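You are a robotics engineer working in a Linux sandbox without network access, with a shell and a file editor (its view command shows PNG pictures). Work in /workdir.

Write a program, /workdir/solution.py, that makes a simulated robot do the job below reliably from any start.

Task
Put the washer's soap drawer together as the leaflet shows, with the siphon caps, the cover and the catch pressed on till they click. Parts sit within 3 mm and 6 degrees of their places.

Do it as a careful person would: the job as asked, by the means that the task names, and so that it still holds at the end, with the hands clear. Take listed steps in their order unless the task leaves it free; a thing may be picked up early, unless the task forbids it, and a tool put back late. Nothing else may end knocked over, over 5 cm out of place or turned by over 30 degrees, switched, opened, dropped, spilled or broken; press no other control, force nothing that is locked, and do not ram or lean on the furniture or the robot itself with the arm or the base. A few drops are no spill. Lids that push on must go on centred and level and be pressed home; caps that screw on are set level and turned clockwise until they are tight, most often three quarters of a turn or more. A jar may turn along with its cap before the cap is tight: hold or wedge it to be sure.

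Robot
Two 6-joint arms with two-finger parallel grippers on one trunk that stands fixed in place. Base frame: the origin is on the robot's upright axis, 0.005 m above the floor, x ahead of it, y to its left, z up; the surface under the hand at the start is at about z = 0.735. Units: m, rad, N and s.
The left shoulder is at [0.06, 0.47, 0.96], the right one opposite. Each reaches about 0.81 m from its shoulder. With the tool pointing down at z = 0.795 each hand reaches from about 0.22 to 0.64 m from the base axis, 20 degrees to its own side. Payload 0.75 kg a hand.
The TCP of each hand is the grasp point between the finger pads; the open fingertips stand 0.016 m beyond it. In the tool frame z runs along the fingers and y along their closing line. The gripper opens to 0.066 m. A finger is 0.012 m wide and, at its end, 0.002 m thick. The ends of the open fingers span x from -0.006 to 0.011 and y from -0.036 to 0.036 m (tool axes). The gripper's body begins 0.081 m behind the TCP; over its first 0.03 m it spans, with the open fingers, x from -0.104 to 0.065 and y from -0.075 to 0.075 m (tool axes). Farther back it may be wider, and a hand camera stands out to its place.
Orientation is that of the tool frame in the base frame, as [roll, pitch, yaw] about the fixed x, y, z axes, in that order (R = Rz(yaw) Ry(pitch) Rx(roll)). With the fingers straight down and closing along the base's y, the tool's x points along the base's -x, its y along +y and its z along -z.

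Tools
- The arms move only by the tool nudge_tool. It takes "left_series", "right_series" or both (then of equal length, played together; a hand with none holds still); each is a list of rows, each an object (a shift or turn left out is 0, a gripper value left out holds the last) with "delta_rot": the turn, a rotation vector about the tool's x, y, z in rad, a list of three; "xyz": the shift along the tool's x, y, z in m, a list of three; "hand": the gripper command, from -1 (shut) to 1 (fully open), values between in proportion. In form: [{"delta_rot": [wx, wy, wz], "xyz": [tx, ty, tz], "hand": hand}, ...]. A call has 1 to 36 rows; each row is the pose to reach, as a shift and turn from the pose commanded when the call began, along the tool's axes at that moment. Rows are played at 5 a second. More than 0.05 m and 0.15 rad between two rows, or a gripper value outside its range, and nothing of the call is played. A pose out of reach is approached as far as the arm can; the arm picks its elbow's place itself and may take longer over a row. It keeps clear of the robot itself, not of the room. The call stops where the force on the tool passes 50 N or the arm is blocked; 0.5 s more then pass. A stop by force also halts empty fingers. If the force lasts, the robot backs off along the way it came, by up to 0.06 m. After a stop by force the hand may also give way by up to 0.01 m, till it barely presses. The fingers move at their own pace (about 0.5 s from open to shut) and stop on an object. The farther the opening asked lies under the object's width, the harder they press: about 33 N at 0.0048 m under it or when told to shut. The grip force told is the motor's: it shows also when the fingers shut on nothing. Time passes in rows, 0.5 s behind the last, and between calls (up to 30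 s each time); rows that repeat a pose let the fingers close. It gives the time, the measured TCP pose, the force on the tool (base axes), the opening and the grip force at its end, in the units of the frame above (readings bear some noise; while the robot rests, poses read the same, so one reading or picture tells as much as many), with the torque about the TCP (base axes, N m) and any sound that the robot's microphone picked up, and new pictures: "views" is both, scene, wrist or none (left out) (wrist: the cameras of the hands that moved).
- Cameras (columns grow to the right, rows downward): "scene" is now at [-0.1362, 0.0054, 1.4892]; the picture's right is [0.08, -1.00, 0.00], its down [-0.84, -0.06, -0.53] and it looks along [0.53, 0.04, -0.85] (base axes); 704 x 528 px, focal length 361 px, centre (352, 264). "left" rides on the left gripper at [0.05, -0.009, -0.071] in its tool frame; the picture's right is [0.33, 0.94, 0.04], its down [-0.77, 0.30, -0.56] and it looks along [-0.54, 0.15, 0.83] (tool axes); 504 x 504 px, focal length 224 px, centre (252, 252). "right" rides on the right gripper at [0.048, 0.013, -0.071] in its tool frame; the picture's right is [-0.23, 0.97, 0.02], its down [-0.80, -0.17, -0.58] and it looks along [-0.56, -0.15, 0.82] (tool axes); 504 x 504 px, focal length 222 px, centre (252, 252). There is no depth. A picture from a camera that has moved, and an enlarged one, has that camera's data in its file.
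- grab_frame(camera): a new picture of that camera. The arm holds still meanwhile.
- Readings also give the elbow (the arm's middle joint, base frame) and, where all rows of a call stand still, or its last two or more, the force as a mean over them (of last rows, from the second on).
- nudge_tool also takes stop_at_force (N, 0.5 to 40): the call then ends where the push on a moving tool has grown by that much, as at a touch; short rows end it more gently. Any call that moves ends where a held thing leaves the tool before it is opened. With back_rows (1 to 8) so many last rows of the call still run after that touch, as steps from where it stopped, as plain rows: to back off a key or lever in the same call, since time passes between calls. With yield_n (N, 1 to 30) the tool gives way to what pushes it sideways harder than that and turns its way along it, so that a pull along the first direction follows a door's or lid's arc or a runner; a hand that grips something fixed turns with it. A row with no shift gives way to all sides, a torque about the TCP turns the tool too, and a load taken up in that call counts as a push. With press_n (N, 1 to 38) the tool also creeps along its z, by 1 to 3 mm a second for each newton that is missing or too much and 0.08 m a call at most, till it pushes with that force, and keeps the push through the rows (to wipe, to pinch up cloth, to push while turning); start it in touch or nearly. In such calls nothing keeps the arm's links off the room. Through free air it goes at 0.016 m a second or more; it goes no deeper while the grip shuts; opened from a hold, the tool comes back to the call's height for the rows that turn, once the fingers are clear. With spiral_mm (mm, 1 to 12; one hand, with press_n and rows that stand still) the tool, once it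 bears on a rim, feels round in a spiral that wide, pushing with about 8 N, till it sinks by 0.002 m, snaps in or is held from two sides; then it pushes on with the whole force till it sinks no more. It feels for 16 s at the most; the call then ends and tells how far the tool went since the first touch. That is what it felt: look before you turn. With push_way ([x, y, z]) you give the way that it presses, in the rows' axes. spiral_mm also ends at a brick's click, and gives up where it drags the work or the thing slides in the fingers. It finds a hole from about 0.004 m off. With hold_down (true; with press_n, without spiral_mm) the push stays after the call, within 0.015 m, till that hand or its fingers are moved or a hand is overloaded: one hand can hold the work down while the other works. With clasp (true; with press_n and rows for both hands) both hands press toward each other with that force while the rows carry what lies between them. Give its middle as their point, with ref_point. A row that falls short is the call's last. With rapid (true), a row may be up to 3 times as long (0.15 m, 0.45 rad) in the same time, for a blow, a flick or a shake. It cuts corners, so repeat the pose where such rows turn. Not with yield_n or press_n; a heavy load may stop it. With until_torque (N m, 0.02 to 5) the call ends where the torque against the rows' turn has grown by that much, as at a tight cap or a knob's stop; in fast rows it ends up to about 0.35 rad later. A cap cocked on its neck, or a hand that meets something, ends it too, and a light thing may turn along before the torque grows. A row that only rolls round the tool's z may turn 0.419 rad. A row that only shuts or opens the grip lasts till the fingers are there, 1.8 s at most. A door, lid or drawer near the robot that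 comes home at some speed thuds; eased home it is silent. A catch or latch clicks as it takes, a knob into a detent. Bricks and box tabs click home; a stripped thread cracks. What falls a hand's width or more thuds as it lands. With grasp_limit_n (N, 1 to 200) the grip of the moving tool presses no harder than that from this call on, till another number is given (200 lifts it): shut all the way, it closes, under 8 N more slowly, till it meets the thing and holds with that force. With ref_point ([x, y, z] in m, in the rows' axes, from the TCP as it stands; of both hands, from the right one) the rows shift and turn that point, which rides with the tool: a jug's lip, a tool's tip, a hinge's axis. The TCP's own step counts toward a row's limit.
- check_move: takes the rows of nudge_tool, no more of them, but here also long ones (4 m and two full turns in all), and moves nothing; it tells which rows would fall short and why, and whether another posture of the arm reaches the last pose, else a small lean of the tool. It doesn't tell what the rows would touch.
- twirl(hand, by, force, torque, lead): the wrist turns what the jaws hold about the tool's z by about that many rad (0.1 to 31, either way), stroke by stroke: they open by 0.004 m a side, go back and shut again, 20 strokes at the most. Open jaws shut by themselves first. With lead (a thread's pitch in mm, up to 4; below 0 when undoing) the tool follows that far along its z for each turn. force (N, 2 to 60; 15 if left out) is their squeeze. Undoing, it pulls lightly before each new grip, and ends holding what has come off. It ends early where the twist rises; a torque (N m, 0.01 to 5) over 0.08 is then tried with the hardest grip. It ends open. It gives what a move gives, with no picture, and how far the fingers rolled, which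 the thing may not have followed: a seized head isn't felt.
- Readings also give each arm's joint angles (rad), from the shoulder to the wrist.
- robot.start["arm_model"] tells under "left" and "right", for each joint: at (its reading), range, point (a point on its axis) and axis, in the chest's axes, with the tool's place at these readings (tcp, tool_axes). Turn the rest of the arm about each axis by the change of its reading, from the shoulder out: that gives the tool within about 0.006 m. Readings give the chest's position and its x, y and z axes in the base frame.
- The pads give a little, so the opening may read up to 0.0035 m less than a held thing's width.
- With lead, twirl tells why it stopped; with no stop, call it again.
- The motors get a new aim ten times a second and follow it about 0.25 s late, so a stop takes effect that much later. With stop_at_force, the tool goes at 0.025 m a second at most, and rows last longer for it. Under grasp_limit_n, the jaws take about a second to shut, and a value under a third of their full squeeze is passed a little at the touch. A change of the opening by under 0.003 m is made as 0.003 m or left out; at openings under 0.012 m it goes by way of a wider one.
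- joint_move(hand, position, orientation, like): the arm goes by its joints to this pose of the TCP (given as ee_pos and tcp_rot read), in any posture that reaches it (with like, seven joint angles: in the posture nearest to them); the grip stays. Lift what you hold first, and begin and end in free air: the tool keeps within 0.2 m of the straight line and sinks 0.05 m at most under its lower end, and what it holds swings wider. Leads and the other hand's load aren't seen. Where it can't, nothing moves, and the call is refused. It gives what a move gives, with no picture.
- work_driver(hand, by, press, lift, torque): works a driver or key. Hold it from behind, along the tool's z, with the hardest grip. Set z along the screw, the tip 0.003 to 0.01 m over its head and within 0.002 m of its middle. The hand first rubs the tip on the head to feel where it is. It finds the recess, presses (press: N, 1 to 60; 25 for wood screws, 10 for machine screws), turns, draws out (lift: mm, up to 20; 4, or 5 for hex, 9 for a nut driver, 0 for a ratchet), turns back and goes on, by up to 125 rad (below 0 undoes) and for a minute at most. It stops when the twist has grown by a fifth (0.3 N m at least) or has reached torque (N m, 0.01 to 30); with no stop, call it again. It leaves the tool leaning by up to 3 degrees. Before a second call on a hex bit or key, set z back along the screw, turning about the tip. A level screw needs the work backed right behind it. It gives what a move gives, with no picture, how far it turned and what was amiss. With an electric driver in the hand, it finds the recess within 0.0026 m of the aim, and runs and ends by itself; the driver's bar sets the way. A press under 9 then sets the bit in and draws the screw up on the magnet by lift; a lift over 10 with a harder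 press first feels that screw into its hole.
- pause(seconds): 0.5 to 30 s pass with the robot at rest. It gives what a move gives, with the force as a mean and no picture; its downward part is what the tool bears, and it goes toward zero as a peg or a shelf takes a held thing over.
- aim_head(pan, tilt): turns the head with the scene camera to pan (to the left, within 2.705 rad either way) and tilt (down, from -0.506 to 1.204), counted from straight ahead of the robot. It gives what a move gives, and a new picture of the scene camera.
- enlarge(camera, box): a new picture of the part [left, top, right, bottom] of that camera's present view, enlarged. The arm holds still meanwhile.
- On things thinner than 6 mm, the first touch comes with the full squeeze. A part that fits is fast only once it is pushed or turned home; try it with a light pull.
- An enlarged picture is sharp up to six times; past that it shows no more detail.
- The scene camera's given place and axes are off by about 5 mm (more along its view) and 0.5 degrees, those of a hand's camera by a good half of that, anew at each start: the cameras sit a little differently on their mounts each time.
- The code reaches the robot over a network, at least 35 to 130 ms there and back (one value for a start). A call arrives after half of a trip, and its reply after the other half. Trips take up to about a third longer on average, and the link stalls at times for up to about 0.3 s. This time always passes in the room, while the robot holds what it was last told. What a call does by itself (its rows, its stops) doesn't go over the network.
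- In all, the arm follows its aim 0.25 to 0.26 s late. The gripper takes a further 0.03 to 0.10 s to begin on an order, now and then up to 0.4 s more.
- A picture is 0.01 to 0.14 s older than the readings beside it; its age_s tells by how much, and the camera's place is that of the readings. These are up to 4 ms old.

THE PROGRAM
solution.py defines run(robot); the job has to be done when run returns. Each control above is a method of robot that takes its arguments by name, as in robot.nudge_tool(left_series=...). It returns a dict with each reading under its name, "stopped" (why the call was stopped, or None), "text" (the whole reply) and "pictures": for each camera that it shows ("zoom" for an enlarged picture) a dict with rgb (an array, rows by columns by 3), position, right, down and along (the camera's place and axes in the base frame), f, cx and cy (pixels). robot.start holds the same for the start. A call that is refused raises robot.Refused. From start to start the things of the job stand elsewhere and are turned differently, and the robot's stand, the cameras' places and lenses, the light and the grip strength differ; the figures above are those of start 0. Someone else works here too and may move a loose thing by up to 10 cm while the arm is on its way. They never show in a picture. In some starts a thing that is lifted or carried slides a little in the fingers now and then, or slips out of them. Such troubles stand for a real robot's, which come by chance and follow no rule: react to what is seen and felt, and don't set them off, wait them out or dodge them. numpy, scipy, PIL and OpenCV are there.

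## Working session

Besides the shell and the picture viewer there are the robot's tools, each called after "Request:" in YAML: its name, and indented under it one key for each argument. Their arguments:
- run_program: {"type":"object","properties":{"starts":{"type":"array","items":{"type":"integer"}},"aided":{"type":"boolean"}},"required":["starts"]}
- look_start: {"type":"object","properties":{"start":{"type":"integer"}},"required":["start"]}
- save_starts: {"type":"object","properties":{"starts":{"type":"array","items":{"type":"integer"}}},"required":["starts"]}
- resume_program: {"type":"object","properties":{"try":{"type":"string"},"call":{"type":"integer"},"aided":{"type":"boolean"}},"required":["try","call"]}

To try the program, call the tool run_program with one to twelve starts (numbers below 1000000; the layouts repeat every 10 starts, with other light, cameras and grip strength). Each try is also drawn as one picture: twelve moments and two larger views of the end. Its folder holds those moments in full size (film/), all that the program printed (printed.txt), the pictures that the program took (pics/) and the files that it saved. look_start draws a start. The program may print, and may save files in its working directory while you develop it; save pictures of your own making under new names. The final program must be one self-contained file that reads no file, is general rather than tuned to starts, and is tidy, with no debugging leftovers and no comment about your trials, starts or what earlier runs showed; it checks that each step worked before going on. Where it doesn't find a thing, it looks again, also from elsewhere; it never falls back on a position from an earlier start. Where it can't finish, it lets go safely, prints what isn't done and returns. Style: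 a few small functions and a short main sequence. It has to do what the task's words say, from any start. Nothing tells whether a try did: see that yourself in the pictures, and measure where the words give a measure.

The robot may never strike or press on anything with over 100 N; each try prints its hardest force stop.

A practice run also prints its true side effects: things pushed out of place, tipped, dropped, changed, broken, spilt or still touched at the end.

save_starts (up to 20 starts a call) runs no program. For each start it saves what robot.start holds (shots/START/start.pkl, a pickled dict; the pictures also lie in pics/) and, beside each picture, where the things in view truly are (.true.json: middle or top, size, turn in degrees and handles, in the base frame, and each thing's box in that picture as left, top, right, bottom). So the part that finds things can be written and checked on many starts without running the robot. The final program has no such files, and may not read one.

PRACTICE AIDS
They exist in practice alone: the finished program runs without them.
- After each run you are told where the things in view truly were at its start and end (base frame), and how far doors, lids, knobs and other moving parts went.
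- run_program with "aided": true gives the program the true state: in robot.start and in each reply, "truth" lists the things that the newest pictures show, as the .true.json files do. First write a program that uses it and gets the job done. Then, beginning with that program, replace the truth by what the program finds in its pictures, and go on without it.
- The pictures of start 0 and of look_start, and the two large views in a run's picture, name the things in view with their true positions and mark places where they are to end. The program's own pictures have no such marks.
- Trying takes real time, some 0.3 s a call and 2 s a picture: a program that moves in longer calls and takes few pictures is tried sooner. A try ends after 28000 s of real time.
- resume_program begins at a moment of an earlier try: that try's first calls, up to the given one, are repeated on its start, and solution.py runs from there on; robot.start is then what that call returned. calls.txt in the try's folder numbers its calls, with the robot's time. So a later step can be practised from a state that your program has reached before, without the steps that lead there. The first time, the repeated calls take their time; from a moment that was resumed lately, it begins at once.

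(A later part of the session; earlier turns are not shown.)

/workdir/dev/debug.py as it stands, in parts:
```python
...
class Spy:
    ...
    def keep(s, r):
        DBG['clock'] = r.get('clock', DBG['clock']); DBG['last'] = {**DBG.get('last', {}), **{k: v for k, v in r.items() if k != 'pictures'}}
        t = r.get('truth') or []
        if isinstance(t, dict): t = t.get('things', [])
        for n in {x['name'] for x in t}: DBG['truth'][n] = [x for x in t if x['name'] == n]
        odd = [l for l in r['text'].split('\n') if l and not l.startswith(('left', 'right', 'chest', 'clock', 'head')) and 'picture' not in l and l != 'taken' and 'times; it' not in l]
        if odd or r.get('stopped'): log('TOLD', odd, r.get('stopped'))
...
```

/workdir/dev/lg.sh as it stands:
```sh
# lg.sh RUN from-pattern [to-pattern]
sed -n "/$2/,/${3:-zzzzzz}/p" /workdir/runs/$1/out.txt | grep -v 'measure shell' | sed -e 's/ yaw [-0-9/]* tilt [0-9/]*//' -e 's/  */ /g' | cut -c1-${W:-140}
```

Request:
run_program:
  starts: [1,3]
  aided: true

```text
start 1: the program ran to its end; ended at 1202 s after 763 calls; force stops 2, the hardest at 50 N; side effects: none; picture: runs/022_start1/film.png
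truly, at the start (base frame, m): soap drawer shell middle [0.475, -0.082, 0.766], turned 92.0 degrees; liquid gate middle [0.443, -0.232, 0.782], turned 91.0 degrees; powder comb middle [0.47, -0.258, 0.782], turned 85.0 degrees; drawer front middle [0.577, 0.315, 0.777], turned 89.0 degrees; siphon cap middle [0.497, -0.474, 0.745], turned -66.0 degrees; siphon cap middle [0.665, -0.33, 0.745], turned 46.0 degrees; softener cover middle [0.474, 0.117, 0.747], turned -111.0 degrees; drawer catch middle [0.578, -0.259, 0.741], turned -49.0 degrees; slotted board middle [0.46, -0.296, 0.747], turned -90.0 degrees
truly, at the end (base frame, m): soap drawer shell middle [0.351, -0.077, 0.766], turned 151.0 degrees; liquid gate middle [0.357, -0.14, 0.776], turned -29.0 degrees; powder comb middle [0.399, -0.065, 0.776], turned -29.0 degrees; drawer front middle [0.411, 0.031, 0.777], turned 151.0 degrees; softener cover middle [0.316, -0.055, 0.803], turned -29.0 degrees; drawer catch middle [0.328, -0.192, 0.797], turned 153.0 degrees; slotted board middle [0.46, -0.296, 0.747], turned -90.0 degrees
Setback: the right arm stopped: stopped in row 7 (right hand): the arm was blocked; the commanded pose is now the measured one.
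Setback: the right arm stopped: stopped in row 10 (right hand): the force on the tool passed its limit at 50 N (the readings are from after the stop); the commanded pose is now the measured one.
Setback: the right arm stopped: stopped in row 11 (right hand): the force on the tool passed its limit at 50 N (the readings are from after the stop); the commanded pose is now the measured one.
Setback: the front cap does not go in.
Setback: the cover does not go in.
Setback: the shell is not where it was.
Setback: the front is not on its seat.
Not done: front.

start 3: the program ran to its end; ended at 1165 s after 781 calls; force stops 0; side effects: none; picture: runs/022_start3/film.png
truly, at the start (base frame, m): soap drawer shell middle [0.419, 0.102, 0.766], turned -81.0 degrees; liquid gate middle [0.459, -0.048, 0.782], turned 109.0 degrees; powder comb middle [0.418, -0.072, 0.782], turned 96.0 degrees; drawer front middle [0.597, 0.518, 0.776], turned 18.0 degrees; siphon cap middle [0.721, -0.205, 0.744], turned -46.0 degrees; siphon cap middle [0.405, -0.292, 0.744], turned 17.0 degrees; softener cover middle [0.661, 0.262, 0.747], turned 73.0 degrees; drawer catch middle [0.533, -0.277, 0.74], turned 113.0 degrees; slotted board middle [0.454, -0.111, 0.747], turned -84.0 degrees
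truly, at the end (base frame, m): soap drawer shell middle [0.423, 0.103, 0.766], turned -83.0 degrees; liquid gate middle [0.472, 0.145, 0.775], turned 97.0 degrees; powder comb middle [0.386, 0.136, 0.775], turned -83.0 degrees; drawer front middle [0.299, 0.089, 0.776], turned -83.0 degrees; siphon cap middle [0.371, 0.055, 0.764], turned -71.0 degrees; softener cover middle [0.426, 0.062, 0.803], turned 97.0 degrees; drawer catch middle [0.531, 0.153, 0.797], turned -83.0 degrees
Setback: the comb does not go in.
Setback: the comb is not where it was.
The soap drawer is assembled.
```

```bash
cd /workdir; sh dev/lg.sh 022_start1 '[nh] catch' | sed 's/ moved.*//' | head -90; tail -qn 1 runs/022_start*/out.txt
```

```text
[564] plan catch right 8.43 75 [(64, 0, 1.3, 32, [0.59, -0.25]), (64, 0, 2.8, 59, [0.28, -0.26]), (23, 0, 0.2, 14, [0.28, -0.26]), (23, 0, 0
[565] TOLD ['stops so far: 3, the hardest at 50 N'] None
[566] TOLD ['stops so far: 3, the hardest at 50 N'] None
[567] #191 measure catch 0.80/140 err[-1 1 3]
[568] TOLD ['stops so far: 3, the hardest at 50 N'] None
[569] #192 measure catch 0.82/120 err[-2 0 3]
[570] TOLD ['stops so far: 3, the hardest at 50 N'] None
[571] TOLD ['stops so far: 3, the hardest at 50 N'] None
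[572] TOLD ['stops so far: 3, the hardest at 50 N'] None
[573] TOLD ['stops so far: 3, the hardest at 50 N'] None
[573] at grasp catch [ 0.75 0.41 -0.26]
[574] TOLD ['stops so far: 3, the hardest at 50 N'] None
[574] closed catch 22.3 32.1
[575] TOLD ['stops so far: 3, the hardest at 50 N'] None
[576] #193 measure catch 0.66/115 err[0 1 3]
[577] TOLD ['stops so far: 3, the hardest at 50 N'] None
[578] TOLD ['stops so far: 3, the hardest at 50 N'] None
[579] #194 measure catch 0.60/111 err[-1 1 2]
[580] TOLD ['stops so far: 3, the hardest at 50 N'] None
[581] TOLD ['stops so far: 3, the hardest at 50 N'] None
[582] TOLD ['stops so far: 3, the hardest at 50 N'] None
[582] down [ 0.55 -0.2 1.78]
[583] TOLD ['stops so far: 3, the hardest at 50 N'] None
[584] TOLD ['stops so far: 3, the hardest at 50 N'] None
[585] TOLD ['stops so far: 3, the hardest at 50 N'] None
[585] station 0.358 [(0.4, [0.35, -0.08], 150)]
[585] plan catch right 0.355 4 [(23, 0, 0.2, 15, [0.28, -0.26]), (23, 0, 0.1, 15, [0.33, -0.19])]
[586] TOLD ['stops so far: 3, the hardest at 50 N'] None
[587] TOLD ['stops so far: 3, the hardest at 50 N'] None
[588] TOLD ['stops so far: 3, the hardest at 50 N'] None
[589] #195 measure catch 0.84/90 err[-1 0 3]
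[590] TOLD ['stops so far: 3, the hardest at 50 N'] None
[591] #196 measure catch 0.75/104 err[-1 0 3]
[592] TOLD ['stops so far: 3, the hardest at 50 N'] None
[593] TOLD ['stops so far: 3, the hardest at 50 N'] None
[594] TOLD ['stops so far: 3, the hardest at 50 N'] None
[595] TOLD ['stops so far: 3, the hardest at 50 N'] None
[595] at grasp catch [ 0.47 0.17 -0.32]
[596] TOLD ['stops so far: 3, the hardest at 50 N'] None
[596] closed catch 12.6 22.6
[597] TOLD ['stops so far: 3, the hardest at 50 N'] None
[598] #197 measure catch 0.59/95 err[-1 0 2]
[599] TOLD ['stops so far: 3, the hardest at 50 N'] None
[601] #199 measure catch 0.50/82 err[-1 0 1]
[601] sight catch [-1.9 0.5 45. 0.3 -0.6 -2.4] [-4.4 -3.8 0.8] TRUE [-0.2 -1.1 43.6]
[602] TOLD ['stops so far: 3, the hardest at 50 N'] None
[604] #201 measure catch 0.54/82 err[-1 0 1]
[604] sight catch [ 0.5 -0.1 32.2 -0.3 -0.3 0.1] [0.7 0.2 1. ] TRUE [ 1.1 -1.5 30.6]
[605] TOLD ['stops so far: 3, the hardest at 50 N'] None
[605] steer [ 0. 0. 24.77] [ 0.3 0.5 24.3 0. -0.2 -0. ] [-0.1 -0.7 2.2]
[606] TOLD ['stops so far: 3, the hardest at 50 N'] None
[606] steer [ 0. 0. 19.77] [-0.3 -0.8 19.9 -0.2 -0.2 0.3] [1.1 0.9 2.1]
[607] TOLD ['stops so far: 3, the hardest at 50 N'] None
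[607] steer [ 0. 0. 10.77] [-0.9 -0.6 15.7 -0.3 -0.3 -0. ] [-0.3 -0.9 10.4]
[608] TOLD ['stops so far: 3, the hardest at 50 N'] None
[608] steer [0. 0. 3.88] [-0.9 -2.6 15.5 -0.8 -0.4 -0.4] [-2.7 -3.1 24.8]
[610] #203 measure catch 0.66/81 err[-1 0 2]
[610] sight catch [-0.6 -1.7 15.4 0.3 -0.3 0.1] [-2.7 -3.1 24.8] TRUE [-0.1 -3.3 13.6]
[611] TOLD ['stops so far: 3, the hardest at 50 N'] None
[611] steer [ 0. 0. 46.77] [ 0.8 0.7 47.6 1.1 -0.3 0.7] [-0.1 -0.4 -4.4]
[613] #205 measure catch 0.63/81 err[-1 0 1]
[613] sight catch [-0. 0.3 47.8 1. -0.2 0.6] [-0.1 -0.4 -4.4] TRUE [ 1.1 -1.5 46.6]
[614] TOLD ['stops so far: 3, the hardest at 50 N'] None
[616] #207 measure catch 0.65/85 err[0 0 1]
[616] sight catch [-1.1 -0.9 32.2 0. -0. -0.1] [1.5 0.8 2.5] TRUE [ 0.3 -2. 30.6]
[617] TOLD ['stops so far: 3, the hardest at 50 N'] None
[617] steer [ 0. 0. 24.77] [ 1.5 0. 24.5 -0.2 -0. -0.4] [1.5 0.4 2.1]
[618] TOLD ['stops so far: 3, the hardest at 50 N'] None
[618] steer [ 0. 0. 19.77] [ 0.4 0.5 19.8 -0.2 -0. 0. ] [1.2 0.8 2.7]
[619] TOLD ['stops so far: 3, the hardest at 50 N'] None
[619] steer [ 0. 0. 10.77] [ 0. -0.6 15.6 -0.4 -0.2 -0. ] [-1.6 -1. 11.5]
[620] TOLD ['stops so far: 3, the hardest at 50 N'] None
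[620] steer [0. 0. 3.88] [-0.8 -3. 15.5 -1. -0.3 -0.4] [-5.7 -4.9 28. ]
[622] #209 measure catch 0.55/119 err[-1 0 2]
[622] sight catch [-0.3 -2.5 15.2 -0.6 -0.6 0.2] [-5.7 -4.9 28. ] TRUE [ 0.3 -4.2 13.6]
[623] TOLD ['stops so far: 3, the hardest at 50 N'] None
[623] steer [ 0. 0. 46.77] [-0.5 0.4 47.5 0.2 -0.5 0.4] [ 0.3 0.7 -4.6]
[625] #211 measure catch 0.54/117 err[-1 0 1]
[625] sight catch [-1.2 0.2 47.3 0. -0.5 0.2] [ 0.3 0.7 -4.6] TRUE [ 0.3 -2. 46.6]
[626] TOLD ['stops so far: 3, the hardest at 50 N'] None
[628] #213 measure catch 0.54/118 err[-1 0 1]
[628] sight catch [ 1.3 -0.2 31.3 -0.3 0.2 0.1] [ 1.5 -0.1 2.3] TRUE [ 2.5 -1.9 30.6]
[629] TOLD ['stops so far: 3, the hardest at 50 N'] None
[629] steer [ 0. 1. 24.77] [-0.4 1. 24. 0. 0.1 0.2] [-2.2 -1.4 0.7]
[630] TOLD ['stops so far: 3, the hardest at 50 N'] None
[630] steer [ 0. 1. 19.77] [ 0.1 0.5 21. -0. 0.2 0.2] [0.6 0.7 3. ]
[631] TOLD ['stops so far: 3, the hardest at 50 N'] None
[631] steer [ 0. 1. 10.77] [-1. 0.3 11. -0. 0.3 0.2] [0.1 1.1 2.8]
[632] TOLD ['stops so far: 3, the hardest at 50 N'] None
[632] steer [0. 1. 3.88] [-1.2 0.3 3.2 0. 0.4 0.1] [1.7 1.8 2.1]
[763] end real 894 cpu 107 clock 1202.1
[781] end real 880 cpu 105 clock 1165.4
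```

```bash
cd /workdir && sed -i "s/'clock', 'head'))/'clock', 'head', 'stops so'))/" dev/debug.py && sed -i "s/grep -v 'measure shell'/grep -v \"measure shell\\\\|N'. None\"/" dev/lg.sh && sh dev/lg.sh 022_start1 '^\[632' 'not on its' | sed 's/ moved.*//' | grep -v 'steer.* [1-4].\...\] \[' | head -60; echo; sh dev/lg.sh 022_start3 'plan front l'| grep 'sight\|measure'| sed 's/ moved.*//'; echo;  sh dev/lg.sh 022_start1 'calibrated' 'row 11' | grep -v 'identify\|TOLD' | head -70
```

```text
[632] steer [0. 1. 3.88] [-1.2 0.3 3.2 0. 0.4 0.1] [1.7 1.8 2.1]
[633] steer [ 0. 1. -3.] [-0.7 -0.3 0.5 -0. 0.3 0. ] [-0.7 -1.4 10.7]
[635] #215 measure catch 0.67/68 err[-1 0 2]
[635] sight catch [-0.1 0.3 1. 0.5 0.7 0. ] [-0.7 -1.4 10.7] TRUE [ 0.3 -2. -0.4]
[642] #217 measure catch 0.57/125 err[-2 0 2]
[642] sight catch [0.1 0.4 1.7 0.9 0.7 0.6] [ 5.7 5.6 -1. ] TRUE [ 0.3 -2. -0.4]
[647] press 6 [-1.25 1.01 -0.76] [-0.6 -1. 6.7]
[648] press 10 [-1.23 1.09 -0.77] [ 0.6 -1.3 11.7]
[649] press 14 [-1.22 1. -0.77] [-1.4 -2.9 16.9]
[650] press 18 [-1.12 1. -0.77] [ 1.8 -1.6 21.2]
[651] press 22 [-0.97 1.01 -0.88] [ 1.4 -1. 30.9]
[656] #219 measure catch 0.64/117 err[-2 0 2]
[656] sight catch [0.2 0.4 1.5 0.7 0.6 0.8] [ 0.2 1.5 -3.9] TRUE [ 0.3 -2. -0.4]
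[656] station 0.338 [(0.3, [0.35, -0.08], 150)]
[656] plan front left 0.796 8 [(7, 1, 0.2, 0, [0.57, 0.32]), (7, 1, 0.6, 0, [0.41, 0.03])]
[661] #220 measure front 0.88/130 err[ 0 -1 2]
[663] #221 measure front 0.87/117 err[ 0 -1 1]
[667] at grasp front [-0.08 -0.41 -0.41]
[668] closed front 18.4 27.9
[670] #222 measure front 0.78/79 err[ 0 -1 0]
[673] #224 measure front 0.69/80 err[-1 0 2]
[673] sight front [-0.2 -2.2 91.6 -0.4 0.9 -0. ] [-4.7 6.4 -3.1] TRUE [-0.5 -3.8 90.5]
[676] #226 measure front 0.69/80 err[-1 0 2]
[676] sight front [-0.4 -0.7 78.2 0.5 0.3 0. ] [-5.2 5.6 -2.2] TRUE [-1. -2.9 77.5]
[677] steer [ 0. 0. 70.87] [ 0.1 0.9 70.4 0.5 0.4 0. ] [ 2.5 -3.2 0. ]
[678] steer [ 0. 0. 65.87] [ 0.6 0.5 65.6 0.5 0.3 -0. ] [ 2.8 -3.9 0.4]
[679] steer [ 0. 0. 56.87] [ 0.5 0.7 58.6 0.5 0.5 -0. ] [ 1.8 -2.9 0.5]
[685] steer [0. 0. 5.55] [-0.6 0.8 7.5 0.6 0.7 -0. ] [ 1. -2.7 1.2]
[686] steer [ 0. 0. -3.] [ 0.1 0.5 0. 0.5 0.4 -0.2] [-0.7 1.1 2. ]
[688] #228 measure front 0.74/62 err[-1 0 1]
[688] sight front [ 2.2 8.4 -13.9 11.7 -4.2 -0.8] [-0.7 1.1 2. ] TRUE [-0.1 -2.4 -0.5]
[695] Setback: the shell is not where it was.
[700] #230 identify shell 0.40/538 err[ 61 -35 -1] 0.387
[701] #231 identify shell 0.37/397 err[44 75 -1] 0.524
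[707] #232 identify shell 0.24/355 err[74 -5 4] 0.145
[708] #233 identify shell 0.37/389 err[86 20 8] 0.45
[714] #234 identify shell 0.65/210 err[-23 -40 3] 0.517
[718] #236 measure front 0.09/167 err[-24 -40 -8]
[718] sight front
[718] Setback: the front is not on its seat.

[732] #222 measure front 0.90/202 err[ 0 -9 5]
[734] #223 measure front 0.91/175 err[ 0 -9 4]
[741] #224 measure front 0.86/158 err[ 0 -9 3]
[745] #226 measure front 0.65/158 err[-3 -3 0]
[745] sight front [-1.6 2.6 88. 2.2 1.3 -0.4] [ 0.5 -0.8 1.3] TRUE [ 1. -0.3 88.3]
[748] #228 measure front 0.69/157 err[-3 -3 1]
[748] sight front [-0.2 2.1 77.8 -0. 0.1 0.5] [-0.7 1.3 0. ] TRUE [ 1.1 0.7 78.3]
[754] #230 measure front 0.69/154 err[-3 -4 1]
[754] sight front [ 1.2 0.5 55.5 1.6 4.3 -0. ] [ 0.7 -3.4 7.1] TRUE [ 4.7 -2.8 55.3]
[757] #232 measure front 0.67/153 err[-3 -5 0]
[757] sight front [ 1.1 -1.8 91.3 1.2 6.2 1.1] [ 0.5 -0.4 -5.9] TRUE [ 6.8 -3.7 91.3]
[760] #234 measure front 0.69/156 err[-3 -5 0]
[760] sight front [ 2.6 1.6 80.1 0.4 -0.5 0.2] [ 5. -7.6 -1.4] TRUE [ 2.1 -1.2 81.3]
[773] #236 measure front 0.75/155 err[-2 -4 1]
[773] sight front [ 1. 0.7 -0.3 -0. -0.1 -0.4] [-0.2 -0.3 1.6] TRUE [-1.2 -2.1 0.3]
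[780] #238 measure front 0.85/191 err[-2 -3 2]
[780] sight front [-0.9 1.1 -0.5 1.1 0.3 -0.2] [-3.3 6.2 -1.3] TRUE [-1.2 -2.1 -1.7]

[36] calibrated [-0.19 -0.3 0.09 1.27 0.09 -3.66 -0.59 -0.33 0.67 1.28 -0.85 1.9 ] [ 1.05 0.48 -0.08 0.73 1.6 ] [0.65 0.56 1.18 1.45 0.7 2.1
[43] #18 leaflet leaflet 0.41/186 err[2 2 3] 46
[70] station 110 [(4.4, [0.35, -0.08], 151)]
[70] plan shell right 4.94 4 [(6, 0, 0.5, 0, [0.48, -0.08]), (6, 0, 4.5, 0, [0.35, -0.08])]
[79] at grasp shell [-0.36 0.13 -3.18]
[80] closed shell 2.9 12.1
[83] Setback: the right arm stopped: stopped in row 7 (right hand): the arm was blocked; the commanded pose is now the measured one.
[85] Setback: the right arm stopped: stopped in row 10 (right hand): the force on the tool passed its limit at 50 N (the readings are from a
```

```bash
cd /workdir && wc -l src/*.py dev/*.py && cat src/a_geom.py src/b_parts.py
```

```text
   210 src/a_geom.py
   143 src/b_parts.py
   149 src/c_fit.py
   179 src/d_arm.py
   107 src/e_cell.py
   189 src/f_see.py
   167 src/g_plan.py
    97 src/h_handle.py
   118 src/i_seat.py
    56 src/j_main.py
   141 dev/a_geom_old.py
    46 dev/ba.py
    75 dev/base0.py
   102 dev/c_fit_old.py
    64 dev/debug.py
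     5 dev/ed.py
    25 dev/exp1.py
    20 dev/exp2.py
    21 dev/exp3.py
    56 dev/fitfinger.py
    21 dev/fitparts.py
     1 dev/main.py
    36 dev/models0.py
    33 dev/off.py
    41 dev/plantest.py
    10 dev/show.py
  2112 total
"""Assembles the washer's soap drawer with two arms, guided by the hand cameras.

Parts are found by colour and measured by fitting their edges. Each is taken by a hand that
can seat it (laid down and taken anew where need be), steered in while both cameras watch,
pressed home and checked.
"""
import collections
import functools
import itertools
import re

import cv2
import numpy as np
from scipy.optimize import least_squares
from scipy.spatial import ConvexHull
from scipy.spatial.transform import Rotation

MM, DEG = 0.001, np.pi / 180
X, Y, Z = np.eye(3)
inv, norm = np.linalg.inv, np.linalg.norm
DICE = np.random.default_rng(0)


class Setback(Exception):
    """A step did not work out; it may be tried again."""


# ---------------------------------------------------------------- geometry

def unit(v):
    return v / (norm(v, axis=-1, keepdims=True) + 1e-12)


def dots(a, b):
    return np.einsum('...i,...i', a, b)


def shifted(places):
    """4 x 4 poses from one or many shifts."""
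    T = np.tile(np.eye(4), np.shape(places)[:-1] + (1, 1))
    T[..., :3, 3] = places
    return T


def turned(axis, angles):
    """4 x 4 poses from one or many turns about an axis."""
    K = np.zeros((4, 4))
    K[:3, :3] = np.cross(np.eye(3), axis)
    angles = np.asarray(angles, float)[..., None, None]
    return np.eye(4) + np.sin(angles) * K + (1 - np.cos(angles)) * (K @ K)


def pose(place, turn):
    """A pose from a place and a rotation vector."""
    return shifted(place) @ turned(unit(np.asarray(turn, float)), norm(turn))


def about(point, turn):
    return pose(point, turn) @ shifted(-point)


def turn_of(T):
    return Rotation.from_matrix(T[..., :3, :3]).as_rotvec()


def apply(T, points):
    return np.asarray(points) @ T[:3, :3].T + T[:3, 3]


def chains(*links):
    """Every product of one pose from each of the lists."""
    return functools.reduce(lambda a, b: (a.reshape(-1, 1, 4, 4) @ b).reshape(-1, 4, 4), map(np.asarray, links))


def spins(count):
    return turned(Z, np.arange(count) * 2 * np.pi / count)


def swing(a, b):
    """The shortest rotation vector that takes direction a to direction b."""
    return unit(np.cross(a, b)) * np.arccos(np.clip(unit(a) @ unit(b), -1, 1))


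def line(a, b, step):
    """Poses on the straight way from a to b, about a step apart."""
    shift, turn = b[:3, 3] - a[:3, 3], turn_of(inv(a) @ b)
    count = int(np.ceil(max(norm(shift), 0.2 * norm(turn), 1e-6) / step))
    return [shifted(shift * t) @ a @ pose((0, 0, 0), turn * t) for t in np.arange(1, count + 1) / count]


def cheapest(costs, extra, tries=400):
    """The index with the least cost plus extra(index), which is only worked out where it could win."""
    best, least = None, np.inf
    for index in np.argsort(costs)[:tries]:
        if costs[index] >= least:
            break
        total = costs[index] + extra(index)
        if total < least:
            best, least = index, total
    return best, least


class Solid:
    """A convex body: the hull of its corners, grown by a rounding radius."""

    def __init__(self, corners, radius):
        self.corners, self.radius = corners, radius
        hull = ConvexHull(corners)
        planes = np.unique(hull.equations.round(7), axis=0)
        self.normals, self.offsets = planes[:, :3], planes[:, 3] - radius
        self.edges = []
        for i, neighbours in enumerate(hull.neighbors):
            for j in neighbours[neighbours > i]:
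                n1, n2 = hull.equations[i, :3], hull.equations[j, :3]
                if n1 @ n2 < 0.9999:
                    a, b = corners[list(set(hull.simplices[i]) & set(hull.simplices[j]))]
                    self.edges.append((a, b, n1, n2))

    def beads(self, step):
        """Rows of point, tangent, the two faces' normals and radius, strung along the edges."""
        return np.array([[*(a + (b - a) * t), *tangent, *n1, *n2, self.radius]
                         for a, b, n1, n2 in self.edges
                         for n, tangent in [(max(1, round(norm(b - a) / step)), unit(b - a))]
                         for t in (np.arange(n) + 0.5) / n])

    def distance(self, points):
        return (points @ self.normals.T + self.offsets).max(axis=-1)

    def crossing(self, eye, points):
        """Where each ray from the eye enters the body (1 at its point, inf if it misses)."""
        rate = (points - eye) @ self.normals.T + 1e-12
        t = -(self.normals @ eye + self.offsets) / rate
        enter, leave = np.where(rate < 0, t, 0).max(axis=1), np.where(rate > 0, t, np.inf).min(axis=1)
        return np.where(enter < leave, enter, np.inf)


def hull(corners, radius=0.0):
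    return np.array(list(corners), float), radius


def box(xs, ys, zs, radius=0.0):
    return hull(itertools.product(*[(min(s) + radius, max(s) - radius) for s in (xs, ys, zs)]), radius)


def rod(x, y, r, zs, radius=0.0, sides=20):
    return hull([(x + (r - radius) * np.cos(a), y + (r - radius) * np.sin(a), z)
                 for a in np.arange(sides) * 2 * np.pi / sides for z in (zs[0] + radius, zs[1] - radius)], radius)


class Shape:
    """A union of hulls (in mm, times a scale), with points strung along the edges that a camera can see."""

    def __init__(self, hulls, step, scale=1.0, holes=()):
        self.solids, holes = ([Solid(c * scale * MM, r * scale * MM) for c, r in group] for group in (hulls, holes))
        self.step, rows = step * MM, []
        for solid in self.solids:
            beads = solid.beads(step * MM)
            skin = beads[:, :3] + solid.radius * unit(beads[:, 6:9] + beads[:, 9:12])
            gaps = [other.distance(skin) for other in self.solids if other is not solid]
            rows.append(beads[np.min(gaps, axis=0) > 0.05 * MM] if gaps else beads)
        for hole in holes:
            beads = hole.beads(step * MM)
            beads[:, [6, 7, 9, 10]] *= -1
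            rows.append(beads[np.maximum(beads[:, 8], beads[:, 11]) > 0.9])
        self.points, self.tangents, self.n1, self.n2, self.radii = np.split(np.vstack(rows), [3, 6, 9, 12], axis=1)
        self.skin = self.points + self.radii * unit(self.n1 + self.n2)
        self.corners = np.vstack([solid.corners for solid in self.solids])
        self.low = np.min([s.corners.min(axis=0) - s.radius for s in self.solids], axis=0)
        self.high = np.max([s.corners.max(axis=0) + s.radius for s in self.solids], axis=0)
        self.middle, self.reach = (self.low + self.high) / 2, norm(self.high - self.low) / 2

    def foot(self, T):
        """The height of the lowest point at one or many poses."""
        return T[..., 2, 3] + np.min([(T[..., 2, :3] @ s.corners.T).min(axis=-1) - s.radius
                                      for s in self.solids], axis=0)

    def gap(self, points, limit):
        """The least distance to the points, up to a limit."""
        points = points[((points > self.low - limit) & (points < self.high + limit)).all(axis=1)]
        return min(s.distance(points).min(initial=limit) for s in self.solids) if len(points) else limit

    def crossing(self, eye, points):
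        return np.min([s.crossing(eye, points) for s in self.solids], axis=0)

    def edges_from(self, eye):
        """Visible edge points, their tangents and outward directions, and which lie on the outline."""
        f1, f2 = (dots(n, eye - self.points) > self.radii[:, 0] for n in (self.n1, self.n2))
        crease = f1 & f2 & (dots(self.n1, self.n2) < 0.5) & (self.radii[:, 0] == 0)
        keep = (f1 != f2) | crease
        points, tangents, radii = self.points[keep], self.tangents[keep], self.radii[keep]
        ridge = unit(self.n1 + self.n2)[keep]
        out = unit(np.cross(tangents, eye - points))
        out *= np.sign(dots(out, ridge) + 1e-9)[:, None]
        points = points + radii * out
        lift = out * 0.75 * radii + ridge * 0.1 * MM
        seen = self.crossing(eye, points + lift) > 1
        outline = np.isinf(self.crossing(eye, (points + lift + out * 0.5 * MM)[seen])) & ~crease[keep][seen]
        return points[seen], tangents[seen], out[seen], outline


def clearance(bodies, others, limit):
    """The least gap between two lists of (shape, pose), up to a limit."""
    least = limit
    for (a, Ta), (b, Tb) in itertools.product(bodies, others):
        if norm(apply(Ta, a.middle) - apply(Tb, b.middle)) < a.reach + b.reach + limit and least > -2 * MM:
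            T = inv(Tb) @ Ta
            least = min(least, b.gap(apply(T, a.skin), limit), a.gap(apply(inv(T), b.skin), limit))
    return least


# ---------------------------------------------------------------- the parts (sizes in mm, at scale 1)

# hue (degrees), saturation and value ranges; and the ways in which the colour differs from what lies around it
COLOURS = {'blue': ((197, 240), (0.4, 1), (0.12, 1), [(-0.7, 0, 0.7)]),
           'teal': ((145, 190), (0.25, 1), (0.1, 1), [(-0.7, 0.7, 0)]),
           'orange': ((10, 38), (0.76, 1), (0.4, 1), [(0.7, 0, -0.7)]),
           'wood': ((33, 62), (0.27, 0.7), (0.45, 1), [(0.3, 0.7, 0)]),
           'grey': ((0, 360), (0, 0.24), (0.1, 0.6), [(-1.3, 0, 1.3), (-0.3, -0.3, -0.2), (0, 0, 0.6)]),
           'white': ((0, 360), (0, 0.28), (0.35, 1), [(0, 0.5, 0.5)]),
           'black': ((0, 360), (0, 1), (0, 0.25), [(-0.6, -0.6, -0.5)])}
UPRIGHT, BOTH = np.eye(4)[None], (1, -1)
FLAT, ON_END, UPENDED = turned(X, [np.pi / 2]), turned(Y, [np.pi / 2]), turned(X, [np.pi])
LEANS, ALL_ROUND = range(-45, 46, 15), range(-180, 180, 15)
SOFTENER_X, MAIN_X = 39.25, -34.25                      # the middles of the shell's two sides


class Part:
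    """A thing on the table: its looks, how it can rest and be gripped, and where it belongs on the shell."""

    def __init__(self, name, colour, shape, scale, rests=(UPRIGHT,), twins=1, grasps=(), seat=None,
                 entry=0, travel=0, clicks=False):
        self.name, self.colour, self.shape, self.clicks = name, colour, shape, clicks
        self.rests = np.array([shifted(-Z * shape.foot(R)) @ R for R in np.vstack(rests) @ shifted(-shape.middle)])
        self.twins = spins(twins)                       # the turns that leave it looking the same
        if grasps:
            self.grasps, self.widths, self.grasp_costs, self.seat_costs = map(np.array, zip(*grasps))
            self.grasps[:, :3, 3] *= scale * MM
            self.widths = self.widths * scale * MM
        self.top = shape.skin[shape.skin[:, 2] > shape.high[2] - MM].mean(axis=0) * [1, 1, 0] + shape.high * Z
        self.seat = None if seat is None else shifted(np.array(seat) * scale * MM)
        self.entry, self.travel = entry * scale * MM, travel * scale * MM  # first touch above the seat; how far to guide it
        self.T, self.last_seen, self.fitted = None, None, []
        self.snapped = self.done = False

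    @property
    def middle(self):
        return apply(self.T, self.shape.middle)

    @property
    def body(self):
        return self.shape, self.T

    def fittings(self, T):
        """The bodies of the parts seated on this one, were it at a pose."""
        return [(part.shape, T @ part.seat) for part in self.fitted]

    def settle(self, T, table):
        """Takes a measured pose as the part's, levelled where it is close to one of the ways to rest."""
        ups = chains(self.rests, spins(360) if len(self.twins) > 2 else self.twins)[:, 2, :3] @ T[:3, :3].T
        turn = swing(ups[ups[:, 2].argmax()], Z)
        if norm(turn) * self.shape.reach < 2.5 * MM:
            T = about(apply(T, self.shape.middle), turn) @ T
        self.T = shifted(Z * max(0, table - self.shape.foot(T))) @ T

    def forget(self):
        self.T, self.last_seen = None, self.middle


def pinches(point, across, width, angles, depth=0, cost=0.0, seat_cost=np.inf):
    """Grasps that close along an axis, with the hand swung about that axis and the tips a depth past the point."""
    toward = -Y if across is Z else -Z
    square = np.eye(4)
    square[:3, :3] = np.array([np.cross(across, toward), across, toward]).T
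    return [(shifted(point) @ turned(across, angle * DEG) @ square @ flip @ shifted(Z * depth), width, cost, seat_cost)
            for angle in angles for flip in spins(2)]


def shell_part(scale):
    walls = [box((-74, 74), (-109, 109), (0.2, 3)), box((5, 74), (-1.5, 1.5), (1, 60)), box((-75, 75), (107, 110), (0, 60)),
             *(box((x - 1.5, x + 1.5), (-109, 109), (0, 60)) for x in (-73.5, 5, 73.5))]
    flange = hull((s * x, y, z) for s in BOTH for x, z in ((83, 0), (83, 55), (80, 60)) for y in (-110, -107))
    posts = [rod(SOFTENER_X, s * 52, 4.5, (1, 40), 1.8, 12) for s in BOTH]
    ribs = [box((MAIN_X + s * 11.8, MAIN_X + s * 14.8), (103, 113), (40, 62)) for s in BOTH]
    guides = [hull((x, at + s * y, z) for x in xs for y, z in ((1.9, 1), (5, 1), (5, 58), (4, 58), (1.9, 54)))
              for at in (-30, 52) for xs in ((-74, -67), (-1.5, 5)) for s in BOTH]
    grasps = (pinches((5, 15, 44), X, 3, LEANS) + pinches((-73.5, 10, 40), X, 3, LEANS, cost=4)
              + pinches((-30, -108.5, 40), Y, 3, LEANS, cost=5) + pinches((-8, 108.5, 45), Y, 3, LEANS, cost=5))
    return Part('shell', 'white', Shape([*walls, flange, *posts, *ribs, *guides], 3, scale), scale, grasps=grasps)


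def cap_part(scale, name, y):
    shape = Shape([rod(0, 0, 9, (0, 44), 1, 40), rod(0, 0, 13, (43, 46), 0.5, 40)], 1.5, scale)
    grasps = (pinches((0, 0, 44.5), Y, 26, range(0, 61, 15), 5, seat_cost=0)
              + pinches((0, 0, 44.5), Y, 26, range(75, 136, 15), 5, 1) + pinches((0, 0, 24), Y, 18, range(75, 136, 15), 3)
              + pinches((0, 0, 23), Z, 46, [0], 3, 3))
    return Part(name, 'blue', shape, scale, (turned(Y, [-84.6 * DEG]), UPRIGHT, UPENDED), 24, grasps,
                (SOFTENER_X, y, 5), 35, 20, True)


def cover_part(scale):
    lips = [box((s * 30, s * 32.2), (e * 3, e * 97), (0, 8.5)) for s in BOTH for e in BOTH]
    shape = Shape([box((-35.75, 35.75), (-100, 100), (8, 10)), box((-6, 6), (-27.7, 27.7), (8.5, 26), 1.5), *lips],
                  3, scale, [rod(0, s * 75, 14, (8, 10), 0, 32) for s in BOTH])
    return Part('cover', 'blue', shape, scale, twins=2, grasps=pinches((0, 0, 17), X, 12, LEANS, 2, seat_cost=0),
                seat=(SOFTENER_X, 0, 52), entry=8, travel=3.5, clicks=True)


def blade(a, b, top):
    return hull((x, y, z) for x, z in ((a + 2, 0), (a, 4), (a, top), (b, top), (b, 4), (b - 2, 0)) for y in (-1.5, 1.5))


def divider_part(scale, name, colour, plates, y):
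    shape = Shape([*plates, box((-14, 14), (-4, 4), (54, 72), 1.4)], 1.5, scale)
    grasps = (pinches((0, 0, 62), Y, 8, LEANS, 3, seat_cost=0)
              + pinches((0, 0, 62), X, 28, range(-135, 136, 15), -1, 2, 2))
    return Part(name, colour, shape, scale, (UPRIGHT, turned(X, [87.4 * DEG])), 2, grasps, (MAIN_X, y, 3), 55, 53)


def catch_part(scale):
    legs = [box((-11, 11), (s * 1.9, s * 6.5), (0, 14), 0.8) for s in BOTH]
    grasps = (pinches((0, 0, 20), Y, 13, ALL_ROUND, 3, seat_cost=0) + pinches((0, 0, 18), X, 22, ALL_ROUND, 1, seat_cost=8)
              + pinches((0, 0, 14), Z, 28, ALL_ROUND, 1, 1))
    return Part('catch', 'orange', Shape([box((-11, 11), (-6.5, 6.5), (14, 28), 2.3), *legs], 0.8, scale), scale,
                (FLAT, UPRIGHT, ON_END, UPENDED), 2, grasps, (MAIN_X, 108.5, 46), 16, 5, True)


def front_part(scale):
    frame = [box((-87.6, 87.6), (-3, 8), (60, 64)), *(box((s * 83.8, s * 87.6), (-3, 8), (0, 61)) for s in BOTH),
             *(box((s * 76.6, s * 85), (4.5, 8), (0, 61)) for s in BOTH)]
    return Part('front', 'white', Shape([box((-100, 100), (-18, 0), (0, 82), 2.6), *frame], 3, scale), scale,
                grasps=pinches((0, -9, 71), Y, 18, LEANS, 3, seat_cost=0), seat=(0, -110.6, 0), entry=60, travel=58)


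def board_part(scale):
    rails = [box((-85, 5), (y + s * 2.3, y + s * 8.9), (8, 26), 1) for y in (-30, 30) for s in BOTH]
    pegs = [rod(60, y, 4, (8, 24), 0.8, 12) for y in (-32, 32)]
    return Part('board', 'wood', Shape([box((-95, 95), (-60, 60), (0, 10), 1.5), *rails, *pegs], 3, scale), scale)


def leaflet_part():
    stand = hull((x, y, z) for x, z in ((0, 0), (104, 285), (207, 0)) for y in (-222, 222))
    return Part('leaflet', 'white', Shape([stand], 6), 1)


def loose_parts(scale):
    """The parts that go on the shell, in the leaflet's order."""
    teeth = [blade(a, b, 36.5) for a, b in ((-37, -24), (-19.5, -13.5), (-8.5, -2.5), (2.5, 8.5), (13.5, 19.5), (24, 37))]
    return [cap_part(scale, 'rear cap', 52), cap_part(scale, 'front cap', -52), cover_part(scale),
            divider_part(scale, 'comb', 'grey', [box((-37, 37), (-1.5, 1.5), (36, 54)), *teeth], -30),
            divider_part(scale, 'gate', 'teal', [blade(-37, 37, 54)], 52),
            catch_part(scale), front_part(scale)]
```

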